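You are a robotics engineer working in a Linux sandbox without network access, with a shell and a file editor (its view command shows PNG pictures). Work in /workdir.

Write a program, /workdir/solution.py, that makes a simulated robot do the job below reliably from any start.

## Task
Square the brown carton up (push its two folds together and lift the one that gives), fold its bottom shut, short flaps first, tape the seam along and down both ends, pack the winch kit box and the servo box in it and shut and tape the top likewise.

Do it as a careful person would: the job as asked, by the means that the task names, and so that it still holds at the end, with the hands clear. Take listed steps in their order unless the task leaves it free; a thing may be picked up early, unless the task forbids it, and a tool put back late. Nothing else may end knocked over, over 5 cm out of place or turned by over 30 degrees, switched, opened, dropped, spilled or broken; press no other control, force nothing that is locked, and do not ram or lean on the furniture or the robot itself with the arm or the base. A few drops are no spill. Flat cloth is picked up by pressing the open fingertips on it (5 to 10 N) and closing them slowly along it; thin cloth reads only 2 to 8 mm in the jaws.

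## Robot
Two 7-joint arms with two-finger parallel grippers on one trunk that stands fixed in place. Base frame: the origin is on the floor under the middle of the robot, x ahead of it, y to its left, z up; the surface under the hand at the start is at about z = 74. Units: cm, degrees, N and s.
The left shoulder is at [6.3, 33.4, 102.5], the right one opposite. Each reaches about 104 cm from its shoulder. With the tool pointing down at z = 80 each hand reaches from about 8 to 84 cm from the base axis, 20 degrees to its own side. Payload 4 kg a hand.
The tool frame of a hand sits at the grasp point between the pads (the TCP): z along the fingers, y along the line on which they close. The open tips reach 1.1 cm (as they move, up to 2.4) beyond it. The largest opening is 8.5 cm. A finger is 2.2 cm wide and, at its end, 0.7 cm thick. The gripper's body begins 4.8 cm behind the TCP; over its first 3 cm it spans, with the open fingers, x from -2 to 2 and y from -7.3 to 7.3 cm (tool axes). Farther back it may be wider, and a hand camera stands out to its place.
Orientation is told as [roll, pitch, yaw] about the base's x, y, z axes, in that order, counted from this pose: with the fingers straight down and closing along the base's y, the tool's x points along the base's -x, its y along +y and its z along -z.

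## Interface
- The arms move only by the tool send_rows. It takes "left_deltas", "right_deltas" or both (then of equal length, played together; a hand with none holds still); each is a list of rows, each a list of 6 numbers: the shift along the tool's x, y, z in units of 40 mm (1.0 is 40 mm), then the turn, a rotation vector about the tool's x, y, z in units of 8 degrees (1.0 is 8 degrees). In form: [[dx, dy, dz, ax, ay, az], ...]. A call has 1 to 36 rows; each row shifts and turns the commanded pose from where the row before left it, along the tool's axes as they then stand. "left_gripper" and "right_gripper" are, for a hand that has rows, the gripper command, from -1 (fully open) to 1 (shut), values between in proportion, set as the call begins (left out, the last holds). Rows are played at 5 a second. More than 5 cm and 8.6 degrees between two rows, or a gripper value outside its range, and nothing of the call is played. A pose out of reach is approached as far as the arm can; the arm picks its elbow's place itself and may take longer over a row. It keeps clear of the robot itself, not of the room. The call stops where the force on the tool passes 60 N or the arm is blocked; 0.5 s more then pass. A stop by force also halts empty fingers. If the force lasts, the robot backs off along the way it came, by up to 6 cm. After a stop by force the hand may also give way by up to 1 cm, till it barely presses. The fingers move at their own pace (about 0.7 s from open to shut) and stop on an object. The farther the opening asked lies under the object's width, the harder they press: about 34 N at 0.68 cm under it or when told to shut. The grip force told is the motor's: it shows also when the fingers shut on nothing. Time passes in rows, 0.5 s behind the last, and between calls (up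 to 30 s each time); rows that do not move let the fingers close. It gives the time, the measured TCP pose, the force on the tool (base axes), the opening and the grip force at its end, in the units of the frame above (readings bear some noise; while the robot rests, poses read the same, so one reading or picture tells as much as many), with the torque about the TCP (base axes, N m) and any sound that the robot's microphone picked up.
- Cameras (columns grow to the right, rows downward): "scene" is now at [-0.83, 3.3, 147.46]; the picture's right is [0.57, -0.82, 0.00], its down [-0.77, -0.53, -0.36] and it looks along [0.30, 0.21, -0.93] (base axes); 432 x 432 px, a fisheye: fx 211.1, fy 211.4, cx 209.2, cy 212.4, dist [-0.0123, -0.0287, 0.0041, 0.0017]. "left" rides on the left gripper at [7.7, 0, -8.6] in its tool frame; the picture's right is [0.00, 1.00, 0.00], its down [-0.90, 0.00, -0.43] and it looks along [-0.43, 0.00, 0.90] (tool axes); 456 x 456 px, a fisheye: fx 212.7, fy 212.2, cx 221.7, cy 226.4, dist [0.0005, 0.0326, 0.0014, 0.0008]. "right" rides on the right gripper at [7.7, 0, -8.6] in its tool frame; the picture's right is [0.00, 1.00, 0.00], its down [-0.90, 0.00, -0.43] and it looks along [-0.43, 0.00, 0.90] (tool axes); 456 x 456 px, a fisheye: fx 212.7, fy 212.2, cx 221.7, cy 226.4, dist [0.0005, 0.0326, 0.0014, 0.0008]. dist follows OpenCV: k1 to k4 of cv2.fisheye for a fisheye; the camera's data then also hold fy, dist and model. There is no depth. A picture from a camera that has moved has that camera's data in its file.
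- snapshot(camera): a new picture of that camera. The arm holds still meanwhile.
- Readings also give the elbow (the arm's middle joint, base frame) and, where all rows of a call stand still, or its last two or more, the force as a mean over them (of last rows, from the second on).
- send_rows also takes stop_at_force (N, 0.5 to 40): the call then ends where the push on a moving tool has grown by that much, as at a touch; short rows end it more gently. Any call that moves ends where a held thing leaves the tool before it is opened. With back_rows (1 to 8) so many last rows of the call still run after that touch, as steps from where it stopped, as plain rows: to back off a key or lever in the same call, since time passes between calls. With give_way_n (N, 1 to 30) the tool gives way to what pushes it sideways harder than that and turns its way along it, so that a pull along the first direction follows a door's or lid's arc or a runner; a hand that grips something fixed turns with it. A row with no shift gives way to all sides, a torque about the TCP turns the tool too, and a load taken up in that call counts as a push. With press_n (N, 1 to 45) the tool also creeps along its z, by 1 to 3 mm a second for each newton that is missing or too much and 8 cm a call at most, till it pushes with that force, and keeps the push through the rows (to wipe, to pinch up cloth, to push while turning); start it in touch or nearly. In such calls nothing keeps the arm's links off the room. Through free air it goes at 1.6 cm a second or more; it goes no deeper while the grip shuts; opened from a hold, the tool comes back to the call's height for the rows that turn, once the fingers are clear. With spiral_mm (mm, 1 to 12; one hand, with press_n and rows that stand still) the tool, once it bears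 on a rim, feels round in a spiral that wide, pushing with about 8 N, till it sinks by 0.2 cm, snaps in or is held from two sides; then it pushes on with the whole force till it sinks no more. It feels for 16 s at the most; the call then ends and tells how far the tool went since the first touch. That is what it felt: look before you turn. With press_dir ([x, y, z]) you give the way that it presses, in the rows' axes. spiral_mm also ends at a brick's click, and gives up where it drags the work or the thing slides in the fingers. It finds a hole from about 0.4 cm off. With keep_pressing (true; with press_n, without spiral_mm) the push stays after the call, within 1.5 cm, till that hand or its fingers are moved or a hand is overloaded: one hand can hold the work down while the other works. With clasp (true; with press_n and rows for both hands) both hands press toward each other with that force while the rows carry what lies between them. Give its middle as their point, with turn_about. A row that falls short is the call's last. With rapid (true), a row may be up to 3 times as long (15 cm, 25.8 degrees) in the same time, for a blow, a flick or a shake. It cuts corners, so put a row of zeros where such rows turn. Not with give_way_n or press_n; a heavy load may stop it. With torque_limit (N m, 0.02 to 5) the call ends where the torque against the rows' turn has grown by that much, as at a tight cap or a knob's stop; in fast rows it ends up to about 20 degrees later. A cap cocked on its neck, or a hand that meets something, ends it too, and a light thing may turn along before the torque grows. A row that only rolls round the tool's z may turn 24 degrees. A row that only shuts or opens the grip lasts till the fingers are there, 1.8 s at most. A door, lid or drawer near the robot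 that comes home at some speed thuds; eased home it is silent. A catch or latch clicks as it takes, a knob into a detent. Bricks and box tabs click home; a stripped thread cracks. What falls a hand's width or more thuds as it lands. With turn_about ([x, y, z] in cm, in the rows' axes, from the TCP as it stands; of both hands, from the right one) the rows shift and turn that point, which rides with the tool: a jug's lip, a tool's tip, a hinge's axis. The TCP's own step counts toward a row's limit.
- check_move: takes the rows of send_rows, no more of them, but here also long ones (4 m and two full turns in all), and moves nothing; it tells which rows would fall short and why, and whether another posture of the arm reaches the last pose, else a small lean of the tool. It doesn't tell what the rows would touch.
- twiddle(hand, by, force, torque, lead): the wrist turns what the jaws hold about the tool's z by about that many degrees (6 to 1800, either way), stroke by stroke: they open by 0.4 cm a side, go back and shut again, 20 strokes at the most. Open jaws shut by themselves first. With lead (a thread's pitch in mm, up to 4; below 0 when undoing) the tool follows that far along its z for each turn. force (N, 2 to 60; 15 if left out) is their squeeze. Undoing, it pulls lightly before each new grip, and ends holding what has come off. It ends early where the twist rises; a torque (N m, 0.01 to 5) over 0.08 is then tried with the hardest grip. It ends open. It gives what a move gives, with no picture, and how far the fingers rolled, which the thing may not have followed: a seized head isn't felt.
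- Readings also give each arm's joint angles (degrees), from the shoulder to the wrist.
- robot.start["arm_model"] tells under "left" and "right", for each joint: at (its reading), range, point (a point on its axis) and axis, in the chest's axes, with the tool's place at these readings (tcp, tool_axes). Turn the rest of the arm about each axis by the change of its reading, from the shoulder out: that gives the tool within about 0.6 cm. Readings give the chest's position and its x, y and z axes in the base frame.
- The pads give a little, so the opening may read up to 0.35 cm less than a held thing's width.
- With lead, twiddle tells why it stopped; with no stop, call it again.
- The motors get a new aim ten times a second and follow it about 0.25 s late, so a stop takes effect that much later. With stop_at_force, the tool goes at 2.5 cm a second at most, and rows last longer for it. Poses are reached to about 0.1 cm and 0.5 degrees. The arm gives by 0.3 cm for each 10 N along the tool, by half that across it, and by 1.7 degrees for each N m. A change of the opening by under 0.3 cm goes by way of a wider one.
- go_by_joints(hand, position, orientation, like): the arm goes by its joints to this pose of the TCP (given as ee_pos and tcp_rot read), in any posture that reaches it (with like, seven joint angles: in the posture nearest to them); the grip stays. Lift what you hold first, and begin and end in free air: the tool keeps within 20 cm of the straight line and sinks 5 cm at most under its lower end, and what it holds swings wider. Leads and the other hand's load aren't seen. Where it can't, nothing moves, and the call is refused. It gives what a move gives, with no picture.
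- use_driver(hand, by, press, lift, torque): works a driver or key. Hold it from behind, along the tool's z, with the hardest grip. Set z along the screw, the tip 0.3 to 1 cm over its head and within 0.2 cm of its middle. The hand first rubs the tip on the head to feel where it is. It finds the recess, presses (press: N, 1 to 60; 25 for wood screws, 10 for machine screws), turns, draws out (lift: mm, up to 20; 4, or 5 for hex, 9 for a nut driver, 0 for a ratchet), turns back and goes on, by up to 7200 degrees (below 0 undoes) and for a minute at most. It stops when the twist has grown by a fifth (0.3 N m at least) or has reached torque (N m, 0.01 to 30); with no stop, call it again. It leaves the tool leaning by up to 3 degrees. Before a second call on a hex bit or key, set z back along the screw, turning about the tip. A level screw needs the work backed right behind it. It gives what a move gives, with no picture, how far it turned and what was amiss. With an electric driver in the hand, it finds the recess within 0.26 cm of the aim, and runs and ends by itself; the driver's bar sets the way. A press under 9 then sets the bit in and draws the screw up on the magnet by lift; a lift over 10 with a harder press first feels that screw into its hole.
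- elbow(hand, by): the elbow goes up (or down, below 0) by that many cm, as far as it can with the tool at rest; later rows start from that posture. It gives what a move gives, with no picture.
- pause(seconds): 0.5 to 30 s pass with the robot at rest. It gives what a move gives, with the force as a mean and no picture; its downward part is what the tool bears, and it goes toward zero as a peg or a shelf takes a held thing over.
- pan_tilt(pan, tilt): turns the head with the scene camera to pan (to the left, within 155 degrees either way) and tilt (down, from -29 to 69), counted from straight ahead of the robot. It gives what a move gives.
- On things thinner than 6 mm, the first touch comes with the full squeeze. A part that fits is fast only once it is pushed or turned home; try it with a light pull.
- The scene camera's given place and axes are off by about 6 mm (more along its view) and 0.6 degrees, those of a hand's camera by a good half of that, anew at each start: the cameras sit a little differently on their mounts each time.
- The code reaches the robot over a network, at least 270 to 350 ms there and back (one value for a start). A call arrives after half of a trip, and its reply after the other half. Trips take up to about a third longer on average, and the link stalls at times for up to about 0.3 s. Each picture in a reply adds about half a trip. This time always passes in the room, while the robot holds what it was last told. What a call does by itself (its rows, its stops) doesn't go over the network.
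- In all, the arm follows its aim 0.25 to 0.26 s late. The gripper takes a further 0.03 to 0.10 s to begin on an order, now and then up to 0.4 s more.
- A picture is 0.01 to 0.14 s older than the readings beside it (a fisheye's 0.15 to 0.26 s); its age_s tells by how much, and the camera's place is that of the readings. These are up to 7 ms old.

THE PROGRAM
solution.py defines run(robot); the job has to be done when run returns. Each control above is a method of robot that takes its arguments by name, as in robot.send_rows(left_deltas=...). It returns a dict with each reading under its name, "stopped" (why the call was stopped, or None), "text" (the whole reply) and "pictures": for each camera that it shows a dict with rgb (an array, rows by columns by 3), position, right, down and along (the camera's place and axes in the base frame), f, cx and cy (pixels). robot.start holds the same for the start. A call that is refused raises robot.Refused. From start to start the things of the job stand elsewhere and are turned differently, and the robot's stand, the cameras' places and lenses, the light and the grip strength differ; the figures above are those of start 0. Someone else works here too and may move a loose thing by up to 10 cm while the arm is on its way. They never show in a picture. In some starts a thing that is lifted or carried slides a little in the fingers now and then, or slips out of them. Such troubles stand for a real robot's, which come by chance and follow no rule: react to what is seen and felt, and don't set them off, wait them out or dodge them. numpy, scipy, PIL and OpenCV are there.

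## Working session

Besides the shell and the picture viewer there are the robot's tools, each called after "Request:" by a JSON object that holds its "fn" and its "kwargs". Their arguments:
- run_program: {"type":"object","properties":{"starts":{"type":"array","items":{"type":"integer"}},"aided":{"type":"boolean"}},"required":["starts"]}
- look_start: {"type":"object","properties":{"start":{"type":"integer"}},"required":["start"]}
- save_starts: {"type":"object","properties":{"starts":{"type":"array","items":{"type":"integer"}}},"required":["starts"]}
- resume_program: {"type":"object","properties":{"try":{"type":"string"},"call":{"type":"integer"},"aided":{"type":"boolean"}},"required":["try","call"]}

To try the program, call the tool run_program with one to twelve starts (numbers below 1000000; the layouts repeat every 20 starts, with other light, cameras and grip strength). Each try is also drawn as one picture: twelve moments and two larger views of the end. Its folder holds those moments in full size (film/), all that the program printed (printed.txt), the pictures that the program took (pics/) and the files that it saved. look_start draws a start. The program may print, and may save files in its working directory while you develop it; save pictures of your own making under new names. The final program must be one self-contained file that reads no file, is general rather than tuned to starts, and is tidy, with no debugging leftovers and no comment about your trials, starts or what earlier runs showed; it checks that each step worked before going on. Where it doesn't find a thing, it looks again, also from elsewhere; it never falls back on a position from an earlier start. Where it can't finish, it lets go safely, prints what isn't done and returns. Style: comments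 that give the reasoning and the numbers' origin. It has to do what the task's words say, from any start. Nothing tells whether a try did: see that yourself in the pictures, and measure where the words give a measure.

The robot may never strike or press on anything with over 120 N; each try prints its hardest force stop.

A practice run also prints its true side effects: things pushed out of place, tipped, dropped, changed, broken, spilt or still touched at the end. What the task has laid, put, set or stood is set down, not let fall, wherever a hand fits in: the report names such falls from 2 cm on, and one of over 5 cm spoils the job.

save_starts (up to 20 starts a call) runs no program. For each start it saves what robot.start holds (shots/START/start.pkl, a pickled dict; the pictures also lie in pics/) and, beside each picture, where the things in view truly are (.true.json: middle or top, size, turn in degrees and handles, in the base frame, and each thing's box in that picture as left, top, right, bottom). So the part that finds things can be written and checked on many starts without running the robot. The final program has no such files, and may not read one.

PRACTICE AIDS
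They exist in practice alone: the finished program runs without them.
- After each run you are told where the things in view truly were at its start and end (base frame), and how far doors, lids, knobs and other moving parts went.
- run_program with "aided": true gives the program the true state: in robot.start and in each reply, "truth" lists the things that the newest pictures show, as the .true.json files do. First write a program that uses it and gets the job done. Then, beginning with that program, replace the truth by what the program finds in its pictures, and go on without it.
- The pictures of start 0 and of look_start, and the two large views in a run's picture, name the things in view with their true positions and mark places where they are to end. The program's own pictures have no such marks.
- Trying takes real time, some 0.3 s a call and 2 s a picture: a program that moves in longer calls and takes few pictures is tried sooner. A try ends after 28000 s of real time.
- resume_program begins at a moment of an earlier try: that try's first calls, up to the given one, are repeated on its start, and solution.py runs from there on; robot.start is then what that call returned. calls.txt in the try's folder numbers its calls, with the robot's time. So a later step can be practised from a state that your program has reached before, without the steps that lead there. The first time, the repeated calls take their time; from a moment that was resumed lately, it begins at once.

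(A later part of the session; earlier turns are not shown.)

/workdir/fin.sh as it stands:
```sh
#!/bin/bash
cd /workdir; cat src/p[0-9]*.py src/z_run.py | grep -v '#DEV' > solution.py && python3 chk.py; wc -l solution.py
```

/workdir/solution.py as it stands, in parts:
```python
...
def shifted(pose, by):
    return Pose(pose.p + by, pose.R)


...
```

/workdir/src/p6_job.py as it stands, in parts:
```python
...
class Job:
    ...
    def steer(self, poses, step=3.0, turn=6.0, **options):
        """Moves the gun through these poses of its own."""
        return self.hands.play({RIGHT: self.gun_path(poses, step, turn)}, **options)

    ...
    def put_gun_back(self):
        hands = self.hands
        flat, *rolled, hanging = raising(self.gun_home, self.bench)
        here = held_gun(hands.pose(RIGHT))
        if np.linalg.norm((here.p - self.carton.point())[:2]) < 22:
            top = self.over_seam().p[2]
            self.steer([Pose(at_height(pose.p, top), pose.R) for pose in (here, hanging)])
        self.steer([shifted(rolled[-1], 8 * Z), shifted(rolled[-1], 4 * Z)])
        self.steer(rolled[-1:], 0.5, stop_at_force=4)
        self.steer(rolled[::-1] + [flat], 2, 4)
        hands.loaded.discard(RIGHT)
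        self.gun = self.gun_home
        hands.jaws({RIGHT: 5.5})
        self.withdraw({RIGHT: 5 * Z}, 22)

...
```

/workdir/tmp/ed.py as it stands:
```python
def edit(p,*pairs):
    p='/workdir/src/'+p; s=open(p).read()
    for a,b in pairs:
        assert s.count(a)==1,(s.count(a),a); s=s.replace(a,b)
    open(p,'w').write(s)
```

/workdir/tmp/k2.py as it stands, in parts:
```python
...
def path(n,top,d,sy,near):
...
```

```bash
cd /workdir && cp -r src old/src_077 && python3 - <<'E'
import sys; sys.path.insert(0,'tmp')
from ed import edit
edit('p6_job.py',("        self.steer([shifted(rolled[-1], 8 * Z), shifted(rolled[-1], 4 * Z)])\n","        self.steer([shifted(rolled[-1], 8 * Z), shifted(rolled[-1], 4 * Z)], 2, 4)\n"))
E
./fin.sh; awk 'length>100' solution.py; cat src/p4_vision.py; grep -n -i "trial\|start [0-9]\|DEV\|truth\|open(" solution.py
```

```text
checked
1926 solution.py

# -------------------------------------------------------------------- vision

def colour_classes(rgb, table):
    """Classes by hue, saturation and brightness, all relative to the table's own colour."""
    hue, saturation, value = cv2.split(cv2.cvtColor(rgb / table.astype(np.float32),
                                                    cv2.COLOR_RGB2HSV))
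    classes = np.select([value < 0.42, value < 0.72, value < 1.13], [DARK, SHADE, PLAIN], BRIGHT)
    burnt = rgb[..., :2].min(axis=2) > 250
    classes[burnt] = BRIGHT
    # The table's saturation stays under 0.1. Card has 0.42, so its edge lies at half of
    # that, but it pales where the picture is burnt out. In the dark, noise looks like colour.
    floor = np.where(value < 0.42, 0.3, 0.14) + (value < 0.14)
    card = np.where(burnt, 0.09, floor + 0.07)
    for colour, low, high, least in ((RED, -25, 17, floor), (BROWN, 17, 68, card),
                                     (GREEN, 68, 162, floor), (TEAL, 162, 192, floor),
                                     (BLUE, 192, 270, floor)):
        classes[(saturation > least) & ((hue - low) % 360 < high - low)] = colour
    return classes.astype(np.uint8)


class View:
    """A fisheye picture, with the robot's own parts masked out."""

    def __init__(self, camera, picture, balls):
        self.camera, self.rgb = camera, picture["rgb"]
        self.position = vec(*picture["position"])
        self.axes = np.array([picture[name] for name in ("right", "down", "along")], float)
        self.focal = vec(picture["f"], picture["fy"])
        self.centre = vec(picture["cx"], picture["cy"])
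        self.bend = np.r_[picture["dist"][::-1], 1.0]
        self.table = None
        self.clear = np.zeros(self.rgb.shape[:2], np.uint8)
        middle = self.rgb.shape[0] // 2
        cv2.circle(self.clear, (middle, middle), int(1.03 * middle), 1, -1)
        if camera != "scene":
            self.clear[self.own_fingers()] = 0
        for centre, radius in balls:
            way = centre - self.position
            distance = np.linalg.norm(way)
            if distance > 2.5 * radius and way @ self.axes[2] > 0.2 * distance:
                size = 1.15 * self.focal[0] * math.asin(radius / distance)
                cv2.circle(self.clear, tuple(map(int, self.project(centre))), int(size), 0, -1)

    def own_fingers(self):
        """The black fingers: the dark, colourless patch that rises from the lower edge."""
        smooth = cv2.blur(self.rgb, (3, 3)).astype(int)
        height, width = smooth.shape[:2]
        base = smooth[-40:-10, width // 2 - 60:width // 2 + 60].max(axis=2)
        dark = (smooth.max(axis=2) < 35 + 2.2 * np.median(base)) & (np.ptp(smooth, axis=2) < 20)
        dark[:height // 2] = False
        _, labels = cv2.connectedComponents(dark.astype(np.uint8))
        fingers = dark & (labels == labels[-25, width // 2])
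        return cv2.dilate(fingers.astype(np.uint8), np.ones((7, 7), np.uint8)) > 0

    def project(self, points):
        local = (points - self.position) @ self.axes.T
        off = np.hypot(local[..., 0], local[..., 1]) + 1e-9
        angle = np.arctan2(off, local[..., 2])
        angle = angle * np.where(angle < 1.3, np.polyval(self.bend, angle ** 2), 2)
        return self.centre + self.focal * local[..., :2] * (angle / off)[..., None]

    def sample(self, points):
        """Colours at a grid of points in the room, and which of them are in clear view."""
        pixels = self.project(points).astype(np.float32)
        return (cv2.remap(self.rgb, pixels, None, cv2.INTER_LINEAR),
                cv2.remap(self.clear, pixels, None, cv2.INTER_NEAREST) > 0)

    def classes(self, points):
        rgb, clear = self.sample(points)
        return colour_classes(rgb, self.table) * clear

    def table_colour(self):
        """The usual colour of what is bright and nearly grey in the middle of the table."""
        rgb, clear = self.sample(level_grid((36, 66), (-55, 35), TABLE, 1.0))
        rgb = rgb[clear].astype(float)
        grey = rgb[(rgb.max(axis=1) > 80) & (np.ptp(rgb, axis=1) < 0.22 * rgb.max(axis=1))]
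        return np.median(grey, axis=0) if len(grey) > 100 else vec(190, 190, 190)


def level_grid(xs, ys, z, step):
    x, y = np.meshgrid(np.arange(*xs, step), np.arange(*ys, step), indexing="ij")
    return np.dstack([x, y, np.full(x.shape, z)])


class Window:
    """The part of a view around a thing, redrawn as a pinhole picture so edges are straight."""

    SIZE = 280

    def __init__(self, view, shape, place, margin):
        corners = np.vstack([piece for _, pieces in shape.parts for piece in pieces])
        middle = place.point(up=corners[:, 2].max() / 2)
        radius = np.linalg.norm(corners - Z * corners[:, 2].max() / 2, axis=1).max() + margin
        self.view, self.distance = view, np.linalg.norm(middle - view.position)
        self.axes = frame(middle - view.position, view.axes[0]).T
        half = math.tan(min(math.asin(min(radius / self.distance, 1)), 1.0))
        self.focal = self.SIZE / 2 / half
        steps = (np.arange(self.SIZE) - self.SIZE / 2) / self.focal
        rays = np.dstack([*np.meshgrid(steps, steps), np.ones((self.SIZE, self.SIZE))])
        self.classes = view.classes(view.position + rays @ self.axes)
        # A blur of 0.25 cm lets views that disagree a little settle on their mean.
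        blur = 0.25 * self.focal / self.distance
        self.votes = [cv2.GaussianBlur(votes[self.classes], (0, 0), blur)
                      for votes, _ in shape.parts]
        self.cell = (self.distance / self.focal) ** 2

    def trust(self, shape):
        """A mounting error grows with the distance; gloss glares when seen from straight above."""
        slant = math.degrees(math.acos(-self.axes[2, 2]))
        glare = np.interp(slant, [20, 33], [0.03, 1]) if shape.glossy else 1
        return glare * (0.4 if self.view.table.min() > 250 else 1) / (self.distance + 15) ** 2

    def outline(self, shape, pose):
        """Which part of the shape each pixel would show; 0 for none."""
        image = np.zeros((self.SIZE, self.SIZE), np.uint8)
        R, shift = self.axes @ pose.R, self.axes @ (pose.p - self.view.position)
        for number, (_, pieces) in enumerate(shape.parts, 1):
            local = np.array(pieces) @ R.T + shift
            pixels = self.SIZE / 2 + self.focal * local[..., :2] / np.maximum(local[..., 2:], 1)
            for piece in np.rint(16 * pixels).astype(np.int32):
                cv2.fillConvexPoly(image, cv2.convexHull(piece), number, cv2.LINE_8, 4)
        return image

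    def score(self, shape, pose):
        """The evidence inside the outline, in square cm."""
        image = self.outline(shape, pose)
        return self.cell * sum(float(np.vdot(votes, (image == number).astype(np.float32)))
                               for number, votes in enumerate(self.votes, 1))

    def seen(self, shape, pose):
        """The area of the outline that is in clear view."""
        return self.cell * np.count_nonzero(self.outline(shape, pose) * self.classes)


def standing_at(place):
    return Pose(place.point(), rot(Z, place.yaw))


def climb(score, start, steps, fineness):
    """The values near start with the best score."""
    start, steps = vec(*start), vec(*steps)
    simplex = np.vstack([np.zeros(len(start)), np.eye(len(start))])
    best = minimize(lambda u: -score(start + u * steps), simplex[0], method="Nelder-Mead",
                    options={"initial_simplex": simplex, "xatol": fineness, "fatol": math.inf})
    return start + best.x * steps


def mounting_error(view, tool):
    """How far a hand's camera sits from its given place, in tool axes.

    The outline of the open fingertips is known (2.2 by 0.7 cm; their rounded end shows 0.9
    beyond the TCP), so the error is the shift that lays it on the edge from black to bright.
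    """
    corners = np.array([[1.1, 4.95, 0.1], [1.1, 4.95, 0.9], [1.1, 4.25, 0.9],
                        [-1.1, 4.25, 0.9], [-1.1, 4.25, -1.8]])
    sides = np.array([np.linspace(a, b, 8)[1:-1] for a, b in zip(corners, corners[1:])])
    sides = np.vstack([sides, (sides * [1, -1, 1])[:, ::-1]])
    light = cv2.GaussianBlur(view.rgb.max(axis=2).astype(np.float32), (0, 0), 1.2)

    def contrast(error):
        pixels = view.project((sides - error) @ tool.R.T + tool.p)
        out = (pixels[:, -1:] - pixels[:, :1])[..., ::-1] * [-1, 1]
        out *= 2 / np.linalg.norm(out, axis=-1, keepdims=True)
        outside, inside = (cv2.remap(light, spots.astype(np.float32), None, cv2.INTER_LINEAR)
                           for spots in (pixels + out, pixels - out))
        return np.mean(outside - inside)

    coarse = max(itertools.product(np.arange(-0.9, 1, 0.2), repeat=3), key=contrast)
    return climb(contrast, coarse, (0.1, 0.1, 0.1), 0.1)


# share: how much of the outline agrees with the views, up to 1; evidence: how much in all.
Fit = namedtuple("Fit", "place share evidence")


class Sight:
    """Fits the outlines of known shapes to a few views of one moment."""

    def __init__(self, views):
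        self.views = views

    def windows(self, shape, place, margin=6):
        windows = [Window(view, shape, place, margin) for view in self.views]
        return [(window, window.trust(shape)) for window in windows]

    @staticmethod
    def score(windows, shape, place):
        pose = standing_at(place)
        return sum(weight * window.score(shape, pose) for window, weight in windows)

    def fit(self, shape, guess, turns=(0,)):
        """The best place near the guess."""
        def score(place):
            return self.score(windows, shape, Place(*place))

        windows = self.windows(shape, guess)
        starts = [guess._replace(yaw=guess.yaw + turn) for turn in turns]
        place = Place(*max((climb(score, at, (2.5, 2.5, 12), 0.1) for at in starts), key=score))
        if place.distance(guess) > 2:
            windows = self.windows(shape, place)
        place = Place(*climb(score, place, (0.6, 0.6, 2), 0.03))
        seen = sum(weight * window.seen(shape, standing_at(place)) for window, weight in windows)
        return Fit(place, score(place) / max(seen, 1e-9), score(place))

    def patch(self, shape):
        """Where the largest patch of the shape's colour lies on the table."""
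        height, size = shape.patch
        grid = level_grid((16, 84), (-84, 48), TABLE + height, 0.5)
        votes = 0.0
        for view in self.views:
            classes = view.classes(grid)
            near = 1 / (np.linalg.norm(grid - view.position, axis=2) + 40) ** 2
            votes += near * np.select([classes == shape.colour, classes == HIDDEN], [1, 0], -0.2)
        density = cv2.GaussianBlur(votes, (0, 0), 0.7 * size)
        x, y, _ = grid[np.unravel_index(density.argmax(), density.shape)]
        return Place(x, y, 0.0)

    def search(self, shape):
        return self.fit(shape, self.patch(shape), range(0, shape.period, 30))

    def gun_at_rest(self):
        """The pose of a gun that may lie any way round."""
        def pose(x, y, yaw, up, slope, roll):
            R = gun_axes(yaw, slope, roll)
            return Pose(vec(x, y, TABLE + up) - R @ HANDLE_MIDDLE, R)

        def score(values):
            gun, total = pose(*values), 0.0
            for window, weight in windows:
                hub_shows = (window.view.position - gun.p) @ gun.R[:, 2] > ROLL[2]
                total += weight * window.score(sides[hub_shows], gun)
            return total

        def settled(rest, yaw, part):
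            """From a start with this part of the gun at the red patch."""
            x, y, _ = spot.point() + gun_axes(yaw, *rest[1:]) @ (HANDLE_MIDDLE - part)
            return [*climb(lambda at: score([*at, *rest]), (x, y, yaw), (4, 4, 20), 0.25), *rest]

        sides = {shows: fallen_gun(shows) for shows in (False, True)}
        spot = self.patch(sides[False])
        windows = self.windows(sides[False], spot, 16)
        rough = sorted(itertools.starmap(settled, itertools.product(
            GUN_RESTS, range(0, 360, 45), (HANDLE_MIDDLE, ROLL))), key=score)
        best = max((climb(score, at, (1, 1, 5, 1, 5, 8), 0.1) for at in rough[-8:]), key=score)
        gun = pose(*best)
        handle = (HANDLE_MIDDLE + np.linspace(-5 * X, 5 * X, 21))[None] @ gun.R.T + gun.p
        classes = np.array([view.classes(handle) for view in self.views])
        self.q = np.count_nonzero(classes == RED) / max(np.count_nonzero(classes), 1), best  #DEV
        if np.count_nonzero(classes == RED) <= 0.4 * np.count_nonzero(classes):
            raise Trouble("the tape gun is not seen")
        return gun

    def colour_inside(self, colour, carton):
        """The largest area of this colour that a view shows through the open carton's rim."""
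        grid = level_grid((-10, 10), (-6.5, 6.5), rim_height(False), 0.25)
        points = grid @ rot(Z, carton.yaw).T + carton.point()
        return max(np.count_nonzero(view.classes(points) == colour) for view in self.views) / 16

    def table_edge(self):
        """How far ahead the table begins: the floor before it is much darker than its top."""
        view = self.views[0]
        grid = level_grid((8, 48), (-30, 10), TABLE, 0.5)
        rgb, clear = view.sample(grid)
        lit = ((rgb / view.table).max(axis=2) > 0.7) & clear
        share = lit.sum(axis=1) / np.maximum(clear.sum(axis=1), 1)
        return grid[np.flatnonzero(share < 0.5).max(initial=0), 0, 0]


def swapped_share(before, now):
    """How much of the gun's red hub and brown tape has changed places between two pictures.

    Both fill the middle of the holding hand's view from close by, so even a small slide shows.
    """
    first, second = (colour_classes(view.rgb[170:300], view.table) for view in (before, now))
    gun = np.isin(first, (RED, BROWN)) & np.isin(second, (RED, BROWN))
    return np.count_nonzero(gun & (first != second)) / max(np.count_nonzero(gun), 1)


def robot_balls(hands, camera):
    """Balls that cover the arms, save the camera's own hand."""
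    balls = []
    for hand in BOTH:
        tool, points, _ = hands.arm[hand].forward(hands.joints(hand))
        chain = [points[1], points[3], points[5], tool.p - 12 * tool.R[:, 2]]
        if hand == camera:
            chain.pop()
        else:
            spread = 1 + hands.gap(hand) / 2
            balls += [(tool.p + tool.R @ offset, radius) for offset, radius in (
                (vec(7.7, 0, -9.5), 3.5), (vec(0, 3.5, -6), 4), (vec(0, -3.5, -6), 4),
                (vec(0, spread, -1.5), 2.6), (vec(0, -spread, -1.5), 2.6),
                (vec(0, spread - 0.5, 1), 1.8), (vec(0, 0.5 - spread, 1), 1.8))]
        balls += [(a + (b - a) * u, 5.3) for a, b in zip(chain, chain[1:])
                  for u in np.linspace(0, 1, 10)]
    return balls


class Eyes:
    """The three cameras, each with the correction of its mounting and its colour cast."""

    CAMERAS = ("scene",) + BOTH

    def __init__(self, hands):
        self.hands = hands
        self.error = {hand: mounting_error(View(hand, hands.reading["pictures"][hand], []),
                                           hands.pose(hand)) for hand in BOTH}
        self.error["scene"] = np.zeros(3)
        self.table = {}

    def view(self, camera):
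        view = View(camera, self.hands.picture(camera), robot_balls(self.hands, camera))
        axes = self.hands.pose(camera).R if camera in BOTH else np.eye(3)
        view.position += axes @ self.error[camera]
        if camera not in self.table:
            self.table[camera] = view.table_colour()
        view.table = self.table[camera]
        return view

    def look(self, *cameras):
        return Sight([self.view(camera) for camera in cameras or self.CAMERAS])

    def align_scene(self, sight, shape, place):
        """The scene camera is the less exact one: shift it till it agrees with the hands'."""
        scene, *others = sight.views
        near, far = (Sight(views).fit(shape, place) for views in (others, [scene]))
        if min(near.share, far.share) > 0.6 and near.place.distance(far.place) < 3:
            self.error["scene"] += near.place.point() - far.place.point()
            scene.position += near.place.point() - far.place.point()
```

Request:
{"fn": "run_program", "kwargs": {"starts": [1000,1001,1002,1003,1004,1005,1006,1007], "aided": false}}

```text
start 1000: the program ran to its end; ended at 821 s after 361 calls; force stops 0; side effects: none; picture: runs/078_start1000/film.png
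truly, at the start (base frame, cm): winch kit box middle [68.1, 20.4, 76.2], turned -49.0 degrees; brown carton inside top [54.0, 1.8, 81.8], turned -113.0 degrees; servo box middle [49.6, 26.9, 75.8], turned -49.0 degrees; brown carton back bottom flap middle [44.1, -10.3, 75.1], turned to 0.0 degrees (shut 90.0, open 0.0); brown carton back wall middle [52.3, -13.8, 75.1], turned to 178.0 degrees (shut 90.0, open 0.0); brown carton back top flap middle [60.4, -17.2, 75.1], turned to 0.0 degrees (shut 90.0, open 0.0); brown carton front bottom flap middle [49.9, 3.5, 74.2], turned to 0.0 degrees (shut 90.0, open 0.0); brown carton left bottom flap middle [51.7, 6.6, 74.8], turned to 0.0 degrees (shut 90.0, open 0.0); red tape gun middle [54.3, -36.1, 76.9], turned -14.0 degrees; brown carton left wall middle [59.5, 3.3, 74.8], turned to 2.0 degrees (shut 90.0, open 0.0); brown carton front top flap middle [66.3, -3.4, 74.2], turned to 0.0 degrees (shut 90.0, open 0.0); brown carton left top flap middle [67.3, 0.0, 74.8], turned to 0.0 degrees (shut 90.0, open 0.0)
truly, at the end (base frame, cm): brown carton middle [46.2, -20.1, 79.2], turned -175.0 degrees; brown carton front top flap middle [45.9, -16.3, 84.3], turned to 90.3 degrees (shut 90.0, open 0.0); brown carton back top flap middle [44.8, -8.6, 84.3], turned to 90.4 degrees (shut 90.0, open 0.0); brown carton back wall middle [44.4, -4.8, 79.2], turned to 91.5 degrees (shut 90.0, open 0.0); red tape gun middle [54.3, -36.1, 76.9], turned -14.0 degrees; brown carton right top flap middle [38.0, -13.1, 83.8], turned to 91.8 degrees (shut 90.0, open 0.0); brown carton left top flap middle [52.7, -11.8, 83.8], turned to 92.1 degrees (shut 90.0, open 0.0); brown carton right wall middle [34.2, -13.5, 79.2], turned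 to 88.5 degrees (shut 90.0, open 0.0); brown carton left wall middle [56.4, -11.4, 79.2], turned to 88.5 degrees (shut 90.0, open 0.0)
truly, parts that move: brown carton back bottom flap turns from 90 (shut) to 0 (open) degrees: 0 at the start, -1.5 to 90.4 on the way, 90.1 at the end; brown carton back wall turns from 90 (shut) to 0 (open) degrees: 178 at the start, 45 to 178 on the way, 91.5 at the end; brown carton back top flap turns from 90 (shut) to 0 (open) degrees: 0 at the start, -7.5 to 90.4 on the way, 90.4 at the end; brown carton front bottom flap turns from 90 (shut) to 0 (open) degrees: 0 at the start, -1.5 to 90.5 on the way, 90.1 at the end; brown carton left bottom flap turns from 90 (shut) to 0 (open) degrees: 0 at the start, 0 to 172 on the way, 89.8 at the end; brown carton left wall turns from 90 (shut) to 0 (open) degrees: 2 at the start, 2 to 135 on the way, 88.5 at the end; brown carton front top flap turns from 90 (shut) to 0 (open) degrees: 0 at the start, -7.4 to 90.4 on the way, 90.3 at the end; brown carton left top flap turns from 90 (shut) to 0 (open) degrees: 0 at the start, 0 to 169.3 on the way, 92.1 at the end
Done: the carton is packed and taped.

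start 1001: the program ran to its end; ended at 839 s after 364 calls; force stops 0; side effects: none; picture: runs/078_start1001/film.png
truly, at the start (base frame, cm): brown carton middle [47.6, 2.1, 74.2], turned -105.0 degrees; winch kit box middle [38.6, 22.6, 76.2], turned 123.0 degrees; brown carton inside top [43.3, 3.3, 81.8], turned -105.0 degrees; servo box middle [59.7, 21.8, 75.8], turned 121.0 degrees; brown carton back wall middle [43.6, -12.4, 75.1], turned to 178.0 degrees (shut 90.0, open 0.0); brown carton back top flap middle [52.2, -14.7, 75.1], turned to 0.0 degrees (shut 90.0, open 0.0); brown carton back bottom flap middle [35.1, -10.0, 75.1], turned to 0.0 degrees (shut 90.0, open 0.0); brown carton left wall middle [48.6, 5.5, 74.8], turned to 2.0 degrees (shut 90.0, open 0.0); brown carton front top flap middle [56.2, -0.3, 74.2], turned to 0.0 degrees (shut 90.0, open 0.0); brown carton front bottom flap middle [39.1, 4.5, 74.2], turned to 0.0 degrees (shut 90.0, open 0.0); brown carton left top flap middle [56.7, 3.2, 74.8], turned to 0.0 degrees (shut 90.0, open 0.0); brown carton left bottom flap middle [40.4, 7.7, 74.8], turned to 0.0 degrees (shut 90.0, open 0.0); teal club t-shirt middle [80.1, 33.2, 77.8]; carton leaflet middle [79.4, -15.0, 87.3], turned -93.0 degrees; red tape gun middle [48.9, -43.4, 76.9], turned 23.0 degrees
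truly, at the end (base frame, cm): brown carton middle [46.1, -21.8, 79.2], turned -174.0 degrees; brown carton front top flap middle [45.7, -18.0, 84.3], turned to 90.3 degrees (shut 90.0, open 0.0); brown carton back top flap middle [44.6, -10.4, 84.3], turned to 90.4 degrees (shut 90.0, open 0.0); red tape gun middle [49.0, -43.3, 76.9], turned 22.0 degrees; brown carton back wall middle [44.2, -6.6, 79.2], turned to 91.2 degrees (shut 90.0, open 0.0); brown carton right top flap middle [37.8, -14.9, 83.8], turned to 91.7 degrees (shut 90.0, open 0.0); brown carton left top flap middle [52.5, -13.5, 83.7], turned to 92.9 degrees (shut 90.0, open 0.0); brown carton right wall middle [34.0, -15.3, 79.2], turned to 88.8 degrees (shut 90.0, open 0.0); brown carton left wall middle [56.3, -13.0, 79.2], turned to 88.8 degrees (shut 90.0, open 0.0)
truly, parts that move: brown carton back wall turns from 90 (shut) to 0 (open) degrees: 178 at the start, 45 to 178 on the way, 91.2 at the end; brown carton back top flap turns from 90 (shut) to 0 (open) degrees: 0 at the start, -7.6 to 90.4 on the way, 90.4 at the end; brown carton back bottom flap turns from 90 (shut) to 0 (open) degrees: 0 at the start, 0 to 90.3 on the way, 90.1 at the end; brown carton left wall turns from 90 (shut) to 0 (open) degrees: 2 at the start, 2 to 135 on the way, 88.8 at the end; brown carton front top flap turns from 90 (shut) to 0 (open) degrees: 0 at the start, -7.6 to 90.4 on the way, 90.3 at the end; brown carton front bottom flap turns from 90 (shut) to 0 (open) degrees: 0 at the start, -0.2 to 90.4 on the way, 90 at the end; brown carton left top flap turns from 90 (shut) to 0 (open) degrees: 0 at the start, 0 to 169.8 on the way, 92.9 at the end; brown carton left bottom flap turns from 90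 (shut) to 0 (open) degrees: 0 at the start, 0 to 171.9 on the way, 91.4 at the end
Done: the carton is packed and taped.

start 1002: the program ran to its end; ended at 625 s after 283 calls; force stops 0; side effects: none; picture: runs/078_start1002/film.png
truly, at the start (base frame, cm): winch kit box middle [59.0, 20.4, 76.2], turned 9.0 degrees; brown carton inside top [45.3, -8.1, 81.8], turned -98.0 degrees; servo box middle [64.3, 9.2, 75.8], turned -25.0 degrees; brown carton back wall middle [47.7, -23.6, 75.1], turned to 178.0 degrees (shut 90.0, open 0.0); brown carton back top flap middle [56.6, -24.8, 75.1], turned to 0.0 degrees (shut 90.0, open 0.0); brown carton back bottom flap middle [38.9, -22.4, 75.1], turned to 0.0 degrees (shut 90.0, open 0.0); brown carton front top flap middle [58.5, -9.9, 74.2], turned to 0.0 degrees (shut 90.0, open 0.0); brown carton left wall middle [50.2, -5.3, 74.8], turned to 2.0 degrees (shut 90.0, open 0.0); brown carton front bottom flap middle [40.9, -7.6, 74.2], turned to 0.0 degrees (shut 90.0, open 0.0); brown carton left bottom flap middle [41.8, -4.1, 74.8], turned to 0.0 degrees (shut 90.0, open 0.0); brown carton left top flap middle [58.6, -6.4, 74.8], turned to 0.0 degrees (shut 90.0, open 0.0); red tape gun middle [53.1, -48.4, 76.9], turned 10.0 degrees; carton leaflet middle [88.2, -25.4, 87.3], turned -91.0 degrees
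truly, at the end (base frame, cm): brown carton middle [44.8, -21.9, 79.2], turned -180.0 degrees; winch kit box middle [59.0, 20.4, 76.2], turned 9.0 degrees; brown carton inside top [44.8, -14.2, 74.8], turned -180.0 degrees; servo box middle [64.3, 9.2, 75.8], turned -25.0 degrees; brown carton front top flap middle [44.8, -22.3, 88.1], turned to -7.2 degrees (shut 90.0, open 0.0); brown carton back top flap middle [44.6, -6.0, 88.1], turned to -7.3 degrees (shut 90.0, open 0.0); brown carton left top flap middle [55.9, -14.1, 87.7], turned to 0.0 degrees (shut 90.0, open 0.0); brown carton back wall middle [44.6, -6.5, 79.2], turned to 91.0 degrees (shut 90.0, open 0.0); brown carton right top flap middle [33.5, -14.2, 87.7], turned to -0.0 degrees (shut 90.0, open 0.0); red tape gun middle [53.0, -48.5, 76.9], turned 10.0 degrees; brown carton left wall middle [55.9, -14.1, 79.2], turned to 89.0 degrees (shut 90.0, open 0.0); brown carton right wall middle [33.5, -14.2, 79.2], turned to 89.0 degrees (shut 90.0, open 0.0); brown carton front bottom flap middle [44.8, -18.0, 74.2], turned to 90.1 degrees (shut 90.0, open 0.0); brown carton back bottom flap middle [44.6, -10.3, 74.2], turned to 90.2 degrees (shut 90.0, open 0.0); brown carton left bottom flap middle [52.1, -14.2, 74.6], turned to 89.9 degrees (shut 90.0, open 0.0)
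truly, parts that move: brown carton back wall turns from 90 (shut) to 0 (open) degrees: 178 at the start, 45 to 178 on the way, 91 at the end; brown carton back top flap turns from 90 (shut) to 0 (open) degrees: 0 at the start, -7.3 to 0.5 on the way, -7.3 at the end; brown carton back bottom flap turns from 90 (shut) to 0 (open) degrees: 0 at the start, 0 to 90.4 on the way, 90.2 at the end; brown carton front top flap turns from 90 (shut) to 0 (open) degrees: 0 at the start, -7.2 to 1.8 on the way, -7.2 at the end; brown carton left wall turns from 90 (shut) to 0 (open) degrees: 2 at the start, 2 to 135 on the way, 89 at the end; brown carton front bottom flap turns from 90 (shut) to 0 (open) degrees: 0 at the start, 0 to 90.4 on the way, 90.1 at the end; brown carton left bottom flap turns from 90 (shut) to 0 (open) degrees: 0 at the start, 0 to 167 on the way, 89.9 at the end; brown carton left top flap turns from 90 (shut) to 0 (open) degrees: 0 at the start, 0 to 0 on the way, 0 at the end
Trouble: the winch kit box is not seen as it should be.
Trouble: the winch kit box is not seen as it should be.
Trouble: the winch kit box is not seen as it should be.
Trouble: the winch kit box is not seen as it should be.
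Trouble: the winch kit box is not seen as it should be.
Trouble: the winch kit box is not seen as it should be.
Trouble: the winch kit box is not seen as it should be.
Not done: pack the winch kit box; pack the servo box; turn the short flaps toward the hands; fold the top's short flaps; turn the seam toward the robot; fold the top's long flaps; tape the top.

start 1003: the program ran to its end; ended at 883 s after 384 calls; force stops 0; side effects: none; picture: runs/078_start1003/film.png
truly, at the start (base frame, cm): brown carton middle [50.9, -20.9, 74.2], turned -94.0 degrees; winch kit box middle [44.1, 13.5, 76.2], turned 13.0 degrees; brown carton inside top [46.4, -20.5, 81.8], turned -94.0 degrees; servo box middle [63.0, 11.5, 75.8], turned -165.0 degrees; brown carton back wall middle [49.7, -35.8, 75.1], turned to 178.0 degrees (shut 90.0, open 0.0); brown carton back top flap middle [58.6, -36.5, 75.1], turned to 0.0 degrees (shut 90.0, open 0.0); brown carton back bottom flap middle [40.8, -35.1, 75.1], turned to 0.0 degrees (shut 90.0, open 0.0); red tape gun middle [54.0, -55.6, 76.9], turned 20.0 degrees; brown carton front top flap middle [59.7, -21.6, 74.2], turned to 0.0 degrees (shut 90.0, open 0.0); brown carton front bottom flap middle [42.0, -20.2, 74.2], turned to 0.0 degrees (shut 90.0, open 0.0); brown carton left wall middle [51.1, -17.4, 74.8], turned to 2.0 degrees (shut 90.0, open 0.0); brown carton left top flap middle [59.6, -18.0, 74.8], turned to 0.0 degrees (shut 90.0, open 0.0); brown carton left bottom flap middle [42.7, -16.7, 74.8], turned to 0.0 degrees (shut 90.0, open 0.0); teal club t-shirt middle [85.1, 18.2, 77.8]; carton leaflet middle [88.2, -30.7, 87.3], turned -105.0 degrees
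truly, at the end (base frame, cm): brown carton middle [46.6, -21.7, 79.2], turned -174.0 degrees; brown carton front top flap middle [46.2, -17.9, 84.3], turned to 90.3 degrees (shut 90.0, open 0.0); brown carton back top flap middle [45.0, -10.3, 84.3], turned to 90.3 degrees (shut 90.0, open 0.0); brown carton back wall middle [44.6, -6.5, 79.2], turned to 91.7 degrees (shut 90.0, open 0.0); brown carton right top flap middle [38.3, -14.7, 83.9], turned to 90.8 degrees (shut 90.0, open 0.0); brown carton left top flap middle [53.0, -13.4, 83.7], turned to 92.7 degrees (shut 90.0, open 0.0); red tape gun middle [54.2, -55.7, 76.9], turned 20.0 degrees; brown carton right wall middle [34.5, -15.2, 79.2], turned to 88.3 degrees (shut 90.0, open 0.0); brown carton left wall middle [56.8, -12.9, 79.2], turned to 88.3 degrees (shut 90.0, open 0.0)
truly, parts that move: brown carton back wall turns from 90 (shut) to 0 (open) degrees: 178 at the start, 45 to 178 on the way, 91.7 at the end; brown carton back top flap turns from 90 (shut) to 0 (open) degrees: 0 at the start, -6.5 to 90.4 on the way, 90.3 at the end; brown carton back bottom flap turns from 90 (shut) to 0 (open) degrees: 0 at the start, 0 to 90.4 on the way, 90.1 at the end; brown carton front top flap turns from 90 (shut) to 0 (open) degrees: 0 at the start, -6.7 to 90.4 on the way, 90.3 at the end; brown carton front bottom flap turns from 90 (shut) to 0 (open) degrees: 0 at the start, 0 to 90.5 on the way, 90.1 at the end; brown carton left wall turns from 90 (shut) to 0 (open) degrees: 2 at the start, 2 to 135 on the way, 88.3 at the end; brown carton left top flap turns from 90 (shut) to 0 (open) degrees: 0 at the start, 0 to 169.9 on the way, 92.7 at the end; brown carton left bottom flap turns from 90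 (shut) to 0 (open) degrees: 0 at the start, 0 to 170.9 on the way, 89.8 at the end
Done: the carton is packed and taped.

start 1004: the program ran to its end; ended at 900 s after 378 calls; force stops 0; side effects: none; picture: runs/078_start1004/film.png
truly, at the start (base frame, cm): brown carton middle [39.5, -11.0, 74.2], turned -90.0 degrees; winch kit box middle [34.7, 18.0, 76.2], turned -5.0 degrees; brown carton inside top [35.0, -11.0, 81.8], turned -90.0 degrees; servo box middle [46.9, 9.5, 75.8], turned -21.0 degrees; brown carton back top flap middle [48.4, -26.0, 75.1], turned to 0.0 degrees (shut 90.0, open 0.0); carton leaflet middle [67.5, -18.5, 87.3], turned -90.0 degrees; brown carton back wall middle [39.5, -26.0, 75.1], turned to 178.0 degrees (shut 90.0, open 0.0); red tape gun middle [40.5, -51.5, 76.9], turned 0.0 degrees; teal club t-shirt middle [70.1, 23.2, 77.8]; brown carton back bottom flap middle [30.6, -26.0, 75.1], turned to 0.0 degrees (shut 90.0, open 0.0); brown carton front top flap middle [48.4, -11.0, 74.2], turned to 0.0 degrees (shut 90.0, open 0.0); brown carton left top flap middle [48.0, -7.5, 74.8], turned to 0.0 degrees (shut 90.0, open 0.0); brown carton left wall middle [39.5, -7.5, 74.8], turned to 2.0 degrees (shut 90.0, open 0.0); brown carton front bottom flap middle [30.6, -11.0, 74.2], turned to 0.0 degrees (shut 90.0, open 0.0); brown carton left bottom flap middle [31.0, -7.5, 74.8], turned to 0.0 degrees (shut 90.0, open 0.0); teal club t-shirt middle [70.4, -65.6, 77.5]
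truly, at the end (base frame, cm): brown carton middle [39.1, -21.6, 79.2], turned -174.0 degrees; brown carton back top flap middle [37.9, -10.1, 84.3], turned to 90.4 degrees (shut 90.0, open 0.0); brown carton front top flap middle [38.7, -17.8, 84.3], turned to 90.4 degrees (shut 90.0, open 0.0); brown carton back wall middle [37.5, -6.3, 79.2], turned to 90.0 degrees (shut 90.0, open 0.0); red tape gun middle [40.3, -51.3, 76.9], turned 1.0 degrees; brown carton left top flap middle [45.6, -13.2, 83.7], turned to 93.8 degrees (shut 90.0, open 0.0); brown carton right top flap middle [31.0, -14.7, 83.8], turned to 91.9 degrees (shut 90.0, open 0.0); brown carton left wall middle [49.4, -12.8, 79.2], turned to 90.0 degrees (shut 90.0, open 0.0); brown carton right wall middle [27.2, -15.1, 79.2], turned to 90.0 degrees (shut 90.0, open 0.0); carton leaflet middle [67.5, -18.5, 87.3], turned -90.0 degrees; teal club t-shirt middle [70.1, 23.2, 77.8]
truly, parts that move: brown carton back top flap turns from 90 (shut) to 0 (open) degrees: 0 at the start, -7.4 to 90.4 on the way, 90.4 at the end; brown carton back wall turns from 90 (shut) to 0 (open) degrees: 178 at the start, 45 to 178 on the way, 90 at the end; brown carton back bottom flap turns from 90 (shut) to 0 (open) degrees: 0 at the start, -1.5 to 90.6 on the way, 90.3 at the end; brown carton front top flap turns from 90 (shut) to 0 (open) degrees: 0 at the start, -7.8 to 90.5 on the way, 90.4 at the end; brown carton left top flap turns from 90 (shut) to 0 (open) degrees: 0 at the start, 0 to 171.1 on the way, 93.8 at the end; brown carton left wall turns from 90 (shut) to 0 (open) degrees: 2 at the start, 2 to 135 on the way, 90 at the end; brown carton front bottom flap turns from 90 (shut) to 0 (open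) degrees: 0 at the start, -1.5 to 90.6 on the way, 90.2 at the end; brown carton left bottom flap turns from 90 (shut) to 0 (open) degrees: 0 at the start, 0 to 171.1 on the way, 90.4 at the end
Done: the carton is packed and taped.

start 1005: the program ran to its end; ended at 908 s after 395 calls; force stops 0; side effects: none; picture: runs/078_start1005/film.png
truly, at the start (base frame, cm): brown carton middle [44.7, 0.0, 74.2], turned -77.0 degrees; winch kit box middle [33.9, 19.9, 76.2], turned 39.0 degrees; brown carton inside top [40.3, -1.0, 81.8], turned -77.0 degrees; servo box middle [47.7, 33.0, 75.8], turned -143.0 degrees; brown carton back wall middle [48.1, -14.6, 75.1], turned to 178.0 degrees (shut 90.0, open 0.0); brown carton back top flap middle [56.8, -12.6, 75.1], turned to 0.0 degrees (shut 90.0, open 0.0); brown carton back bottom flap middle [39.5, -16.6, 75.1], turned to 0.0 degrees (shut 90.0, open 0.0); carton leaflet middle [77.2, -11.8, 87.3], turned -83.0 degrees; red tape gun middle [43.3, -35.1, 76.9], turned 14.0 degrees; brown carton front top flap middle [53.3, 2.0, 74.2], turned to 0.0 degrees (shut 90.0, open 0.0); brown carton left wall middle [43.9, 3.4, 74.8], turned to 2.0 degrees (shut 90.0, open 0.0); brown carton left top flap middle [52.1, 5.4, 74.8], turned to 0.0 degrees (shut 90.0, open 0.0); brown carton front bottom flap middle [36.0, -2.0, 74.2], turned to 0.0 degrees (shut 90.0, open 0.0); brown carton left bottom flap middle [35.6, 1.5, 74.8], turned to 0.0 degrees (shut 90.0, open 0.0); teal club t-shirt middle [75.1, 33.2, 77.8]
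truly, at the end (base frame, cm): brown carton middle [42.7, -19.0, 79.2], turned -175.0 degrees; brown carton front top flap middle [42.3, -15.2, 84.3], turned to 90.3 degrees (shut 90.0, open 0.0); red tape gun middle [43.4, -35.1, 76.9], turned 15.0 degrees; brown carton back top flap middle [41.4, -7.5, 84.3], turned to 90.4 degrees (shut 90.0, open 0.0); brown carton back wall middle [41.1, -3.7, 79.2], turned to 90.9 degrees (shut 90.0, open 0.0); brown carton left top flap middle [49.2, -10.7, 83.7], turned to 93.7 degrees (shut 90.0, open 0.0); brown carton right top flap middle [34.5, -12.0, 83.8], turned to 92.4 degrees (shut 90.0, open 0.0); brown carton left wall middle [53.0, -10.3, 79.2], turned to 89.1 degrees (shut 90.0, open 0.0); brown carton right wall middle [30.8, -12.4, 79.2], turned to 89.1 degrees (shut 90.0, open 0.0)
truly, parts that move: brown carton back wall turns from 90 (shut) to 0 (open) degrees: 178 at the start, 45 to 178 on the way, 90.9 at the end; brown carton back top flap turns from 90 (shut) to 0 (open) degrees: 0 at the start, -7 to 90.5 on the way, 90.4 at the end; brown carton back bottom flap turns from 90 (shut) to 0 (open) degrees: 0 at the start, 0 to 90.5 on the way, 90.2 at the end; brown carton front top flap turns from 90 (shut) to 0 (open) degrees: 0 at the start, -7.1 to 90.5 on the way, 90.3 at the end; brown carton left wall turns from 90 (shut) to 0 (open) degrees: 2 at the start, 2 to 135 on the way, 89.1 at the end; brown carton left top flap turns from 90 (shut) to 0 (open) degrees: 0 at the start, 0 to 171.2 on the way, 93.7 at the end; brown carton front bottom flap turns from 90 (shut) to 0 (open) degrees: 0 at the start, -0.5 to 90.6 on the way, 90.1 at the end; brown carton left bottom flap turns from 90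 (shut) to 0 (open) degrees: 0 at the start, 0 to 172 on the way, 91.5 at the end
Trouble: the servo box has been moved.
Done: the carton is packed and taped.

start 1006: the program ran to its end; ended at 890 s after 402 calls; force stops 0; side effects: none; picture: runs/078_start1006/film.png
truly, at the start (base frame, cm): brown carton middle [51.9, -14.1, 74.2], turned -110.0 degrees; winch kit box middle [40.1, 3.4, 76.2], turned -172.0 degrees; brown carton inside top [47.7, -12.6, 81.8], turned -110.0 degrees; servo box middle [41.7, 13.4, 75.8], turned 92.0 degrees; brown carton back wall middle [46.8, -28.2, 75.1], turned to 178.0 degrees (shut 90.0, open 0.0); brown carton back bottom flap middle [38.4, -25.2, 75.1], turned to 0.0 degrees (shut 90.0, open 0.0); brown carton back top flap middle [55.1, -31.3, 75.1], turned to 0.0 degrees (shut 90.0, open 0.0); brown carton front bottom flap middle [43.5, -11.1, 74.2], turned to 0.0 degrees (shut 90.0, open 0.0); brown carton left wall middle [53.1, -10.8, 74.8], turned to 2.0 degrees (shut 90.0, open 0.0); brown carton front top flap middle [60.2, -17.2, 74.2], turned to 0.0 degrees (shut 90.0, open 0.0); brown carton left bottom flap middle [45.1, -8.0, 74.8], turned to 0.0 degrees (shut 90.0, open 0.0); brown carton left top flap middle [61.1, -13.7, 74.8], turned to 0.0 degrees (shut 90.0, open 0.0); teal club t-shirt middle [80.1, 18.2, 77.8]; red tape gun middle [47.4, -53.1, 76.9], turned 0.0 degrees; carton leaflet middle [83.2, -34.8, 87.3], turned -97.0 degrees
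truly, at the end (base frame, cm): brown carton middle [46.0, -21.8, 79.2], turned -176.0 degrees; brown carton front top flap middle [45.7, -18.0, 84.3], turned to 90.2 degrees (shut 90.0, open 0.0); brown carton back top flap middle [45.0, -10.3, 84.3], turned to 90.3 degrees (shut 90.0, open 0.0); brown carton back wall middle [44.8, -6.5, 79.2], turned to 90.9 degrees (shut 90.0, open 0.0); brown carton right top flap middle [38.0, -14.5, 83.9], turned to 90.5 degrees (shut 90.0, open 0.0); brown carton left top flap middle [52.7, -13.7, 83.8], turned to 91.4 degrees (shut 90.0, open 0.0); red tape gun middle [47.2, -53.3, 76.9], turned 0.0 degrees; brown carton right wall middle [34.2, -14.8, 79.2], turned to 89.1 degrees (shut 90.0, open 0.0); brown carton left wall middle [56.6, -13.4, 79.2], turned to 89.1 degrees (shut 90.0, open 0.0)
truly, parts that move: brown carton back wall turns from 90 (shut) to 0 (open) degrees: 178 at the start, 45 to 178 on the way, 90.9 at the end; brown carton back bottom flap turns from 90 (shut) to 0 (open) degrees: 0 at the start, 0 to 90.4 on the way, 90.2 at the end; brown carton back top flap turns from 90 (shut) to 0 (open) degrees: 0 at the start, -7.5 to 90.4 on the way, 90.3 at the end; brown carton front bottom flap turns from 90 (shut) to 0 (open) degrees: 0 at the start, -1.3 to 90.5 on the way, 90.1 at the end; brown carton left wall turns from 90 (shut) to 0 (open) degrees: 2 at the start, 2 to 135 on the way, 89.1 at the end; brown carton front top flap turns from 90 (shut) to 0 (open) degrees: 0 at the start, -7.1 to 90.4 on the way, 90.2 at the end; brown carton left bottom flap turns from 90 (shut) to 0 (open) degrees: 0 at the start, 0 to 172 on the way, 91 at the end; brown carton left top flap turns from 90 (shut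) to 0 (open) degrees: 0 at the start, 0 to 169.3 on the way, 91.4 at the end
Done: the carton is packed and taped.

start 1007: the program ran to its end; ended at 864 s after 308 calls; force stops 0; side effects: none; picture: runs/078_start1007/film.png
truly, at the start (base frame, cm): winch kit box middle [44.0, 14.3, 76.2], turned 142.0 degrees; brown carton inside top [41.8, -5.5, 81.8], turned -103.0 degrees; servo box middle [59.4, 15.9, 75.8], turned 103.0 degrees; brown carton back top flap middle [51.4, -23.1, 75.1], turned to 0.0 degrees (shut 90.0, open 0.0); brown carton back wall middle [42.7, -21.1, 75.1], turned to 178.0 degrees (shut 90.0, open 0.0); brown carton front top flap middle [54.8, -8.5, 74.2], turned to 0.0 degrees (shut 90.0, open 0.0); brown carton back bottom flap middle [34.1, -19.0, 75.1], turned to 0.0 degrees (shut 90.0, open 0.0); brown carton left top flap middle [55.2, -5.0, 74.8], turned to 0.0 degrees (shut 90.0, open 0.0); brown carton left wall middle [47.0, -3.1, 74.8], turned to 2.0 degrees (shut 90.0, open 0.0); brown carton front bottom flap middle [37.5, -4.4, 74.2], turned to 0.0 degrees (shut 90.0, open 0.0); carton leaflet middle [79.8, -26.2, 87.3], turned -86.0 degrees; brown carton left bottom flap middle [38.7, -1.1, 74.8], turned to 0.0 degrees (shut 90.0, open 0.0); red tape gun middle [48.9, -51.4, 76.9], turned 5.0 degrees
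truly, at the end (base frame, cm): brown carton middle [46.3, -20.4, 86.6], turned 8.0 degrees; winch kit box middle [44.2, 20.0, 76.2], turned 141.0 degrees; brown carton inside top [45.2, -12.8, 91.1], turned 8.0 degrees; servo box middle [59.4, 15.9, 75.8], turned 103.0 degrees; brown carton back bottom flap middle [44.9, -9.0, 91.7], turned to 90.3 degrees (shut 90.0, open 0.0); brown carton back wall middle [44.4, -5.2, 86.6], turned to 90.9 degrees (shut 90.0, open 0.0); brown carton front bottom flap middle [45.8, -16.6, 91.7], turned to 90.4 degrees (shut 90.0, open 0.0); brown carton left wall middle [34.3, -14.3, 86.6], turned to 89.1 degrees (shut 90.0, open 0.0); brown carton back top flap middle [44.4, -5.3, 77.8], turned to 1.4 degrees (shut 90.0, open 0.0); red tape gun middle [59.0, -34.3, 76.9], turned -56.0 degrees; brown carton front top flap middle [46.3, -20.4, 77.8], turned to -0.1 degrees (shut 90.0, open 0.0); brown carton left top flap middle [34.3, -14.3, 78.2], turned to 0.0 degrees (shut 90.0, open 0.0); carton leaflet middle [79.8, -26.2, 87.3], turned -86.0 degrees
truly, parts that move: brown carton back top flap turns from 90 (shut) to 0 (open) degrees: 0 at the start, -0.3 to 3.3 on the way, 1.4 at the end; brown carton back wall turns from 90 (shut) to 0 (open) degrees: 178 at the start, 45 to 178 on the way, 90.9 at the end; brown carton front top flap turns from 90 (shut) to 0 (open) degrees: 0 at the start, -0.1 to 2.1 on the way, -0.1 at the end; brown carton back bottom flap turns from 90 (shut) to 0 (open) degrees: 0 at the start, 0 to 90.4 on the way, 90.3 at the end; brown carton left top flap turns from 90 (shut) to 0 (open) degrees: 0 at the start, 0 to 0 on the way, 0 at the end; brown carton left wall turns from 90 (shut) to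 0 (open) degrees: 2 at the start, 2 to 135 on the way, 89.1 at the end; brown carton front bottom flap turns from 90 (shut) to 0 (open) degrees: 0 at the start, -0.2 to 90.5 on the way, 90.4 at the end; brown carton left bottom flap turns from 90 (shut) to 0 (open) degrees: 0 at the start, 0 to 171 on the way, 93.1 at the end
Trouble: the load slipped out of the hand.
Trouble: a finger met the tape gun.
Trouble: a finger met the tape gun.
Trouble: a finger met the tape gun.
Trouble: a finger met the tape gun.
Trouble: a finger met the tape gun.
Trouble: a finger met the tape gun.
Not done: tape the bottom; turn the carton over; spread the flaps; pack the winch kit box; pack the servo box; turn the short flaps toward the hands; fold the top's short flaps; turn the seam toward the robot; fold the top's long flaps; tape the top.
```

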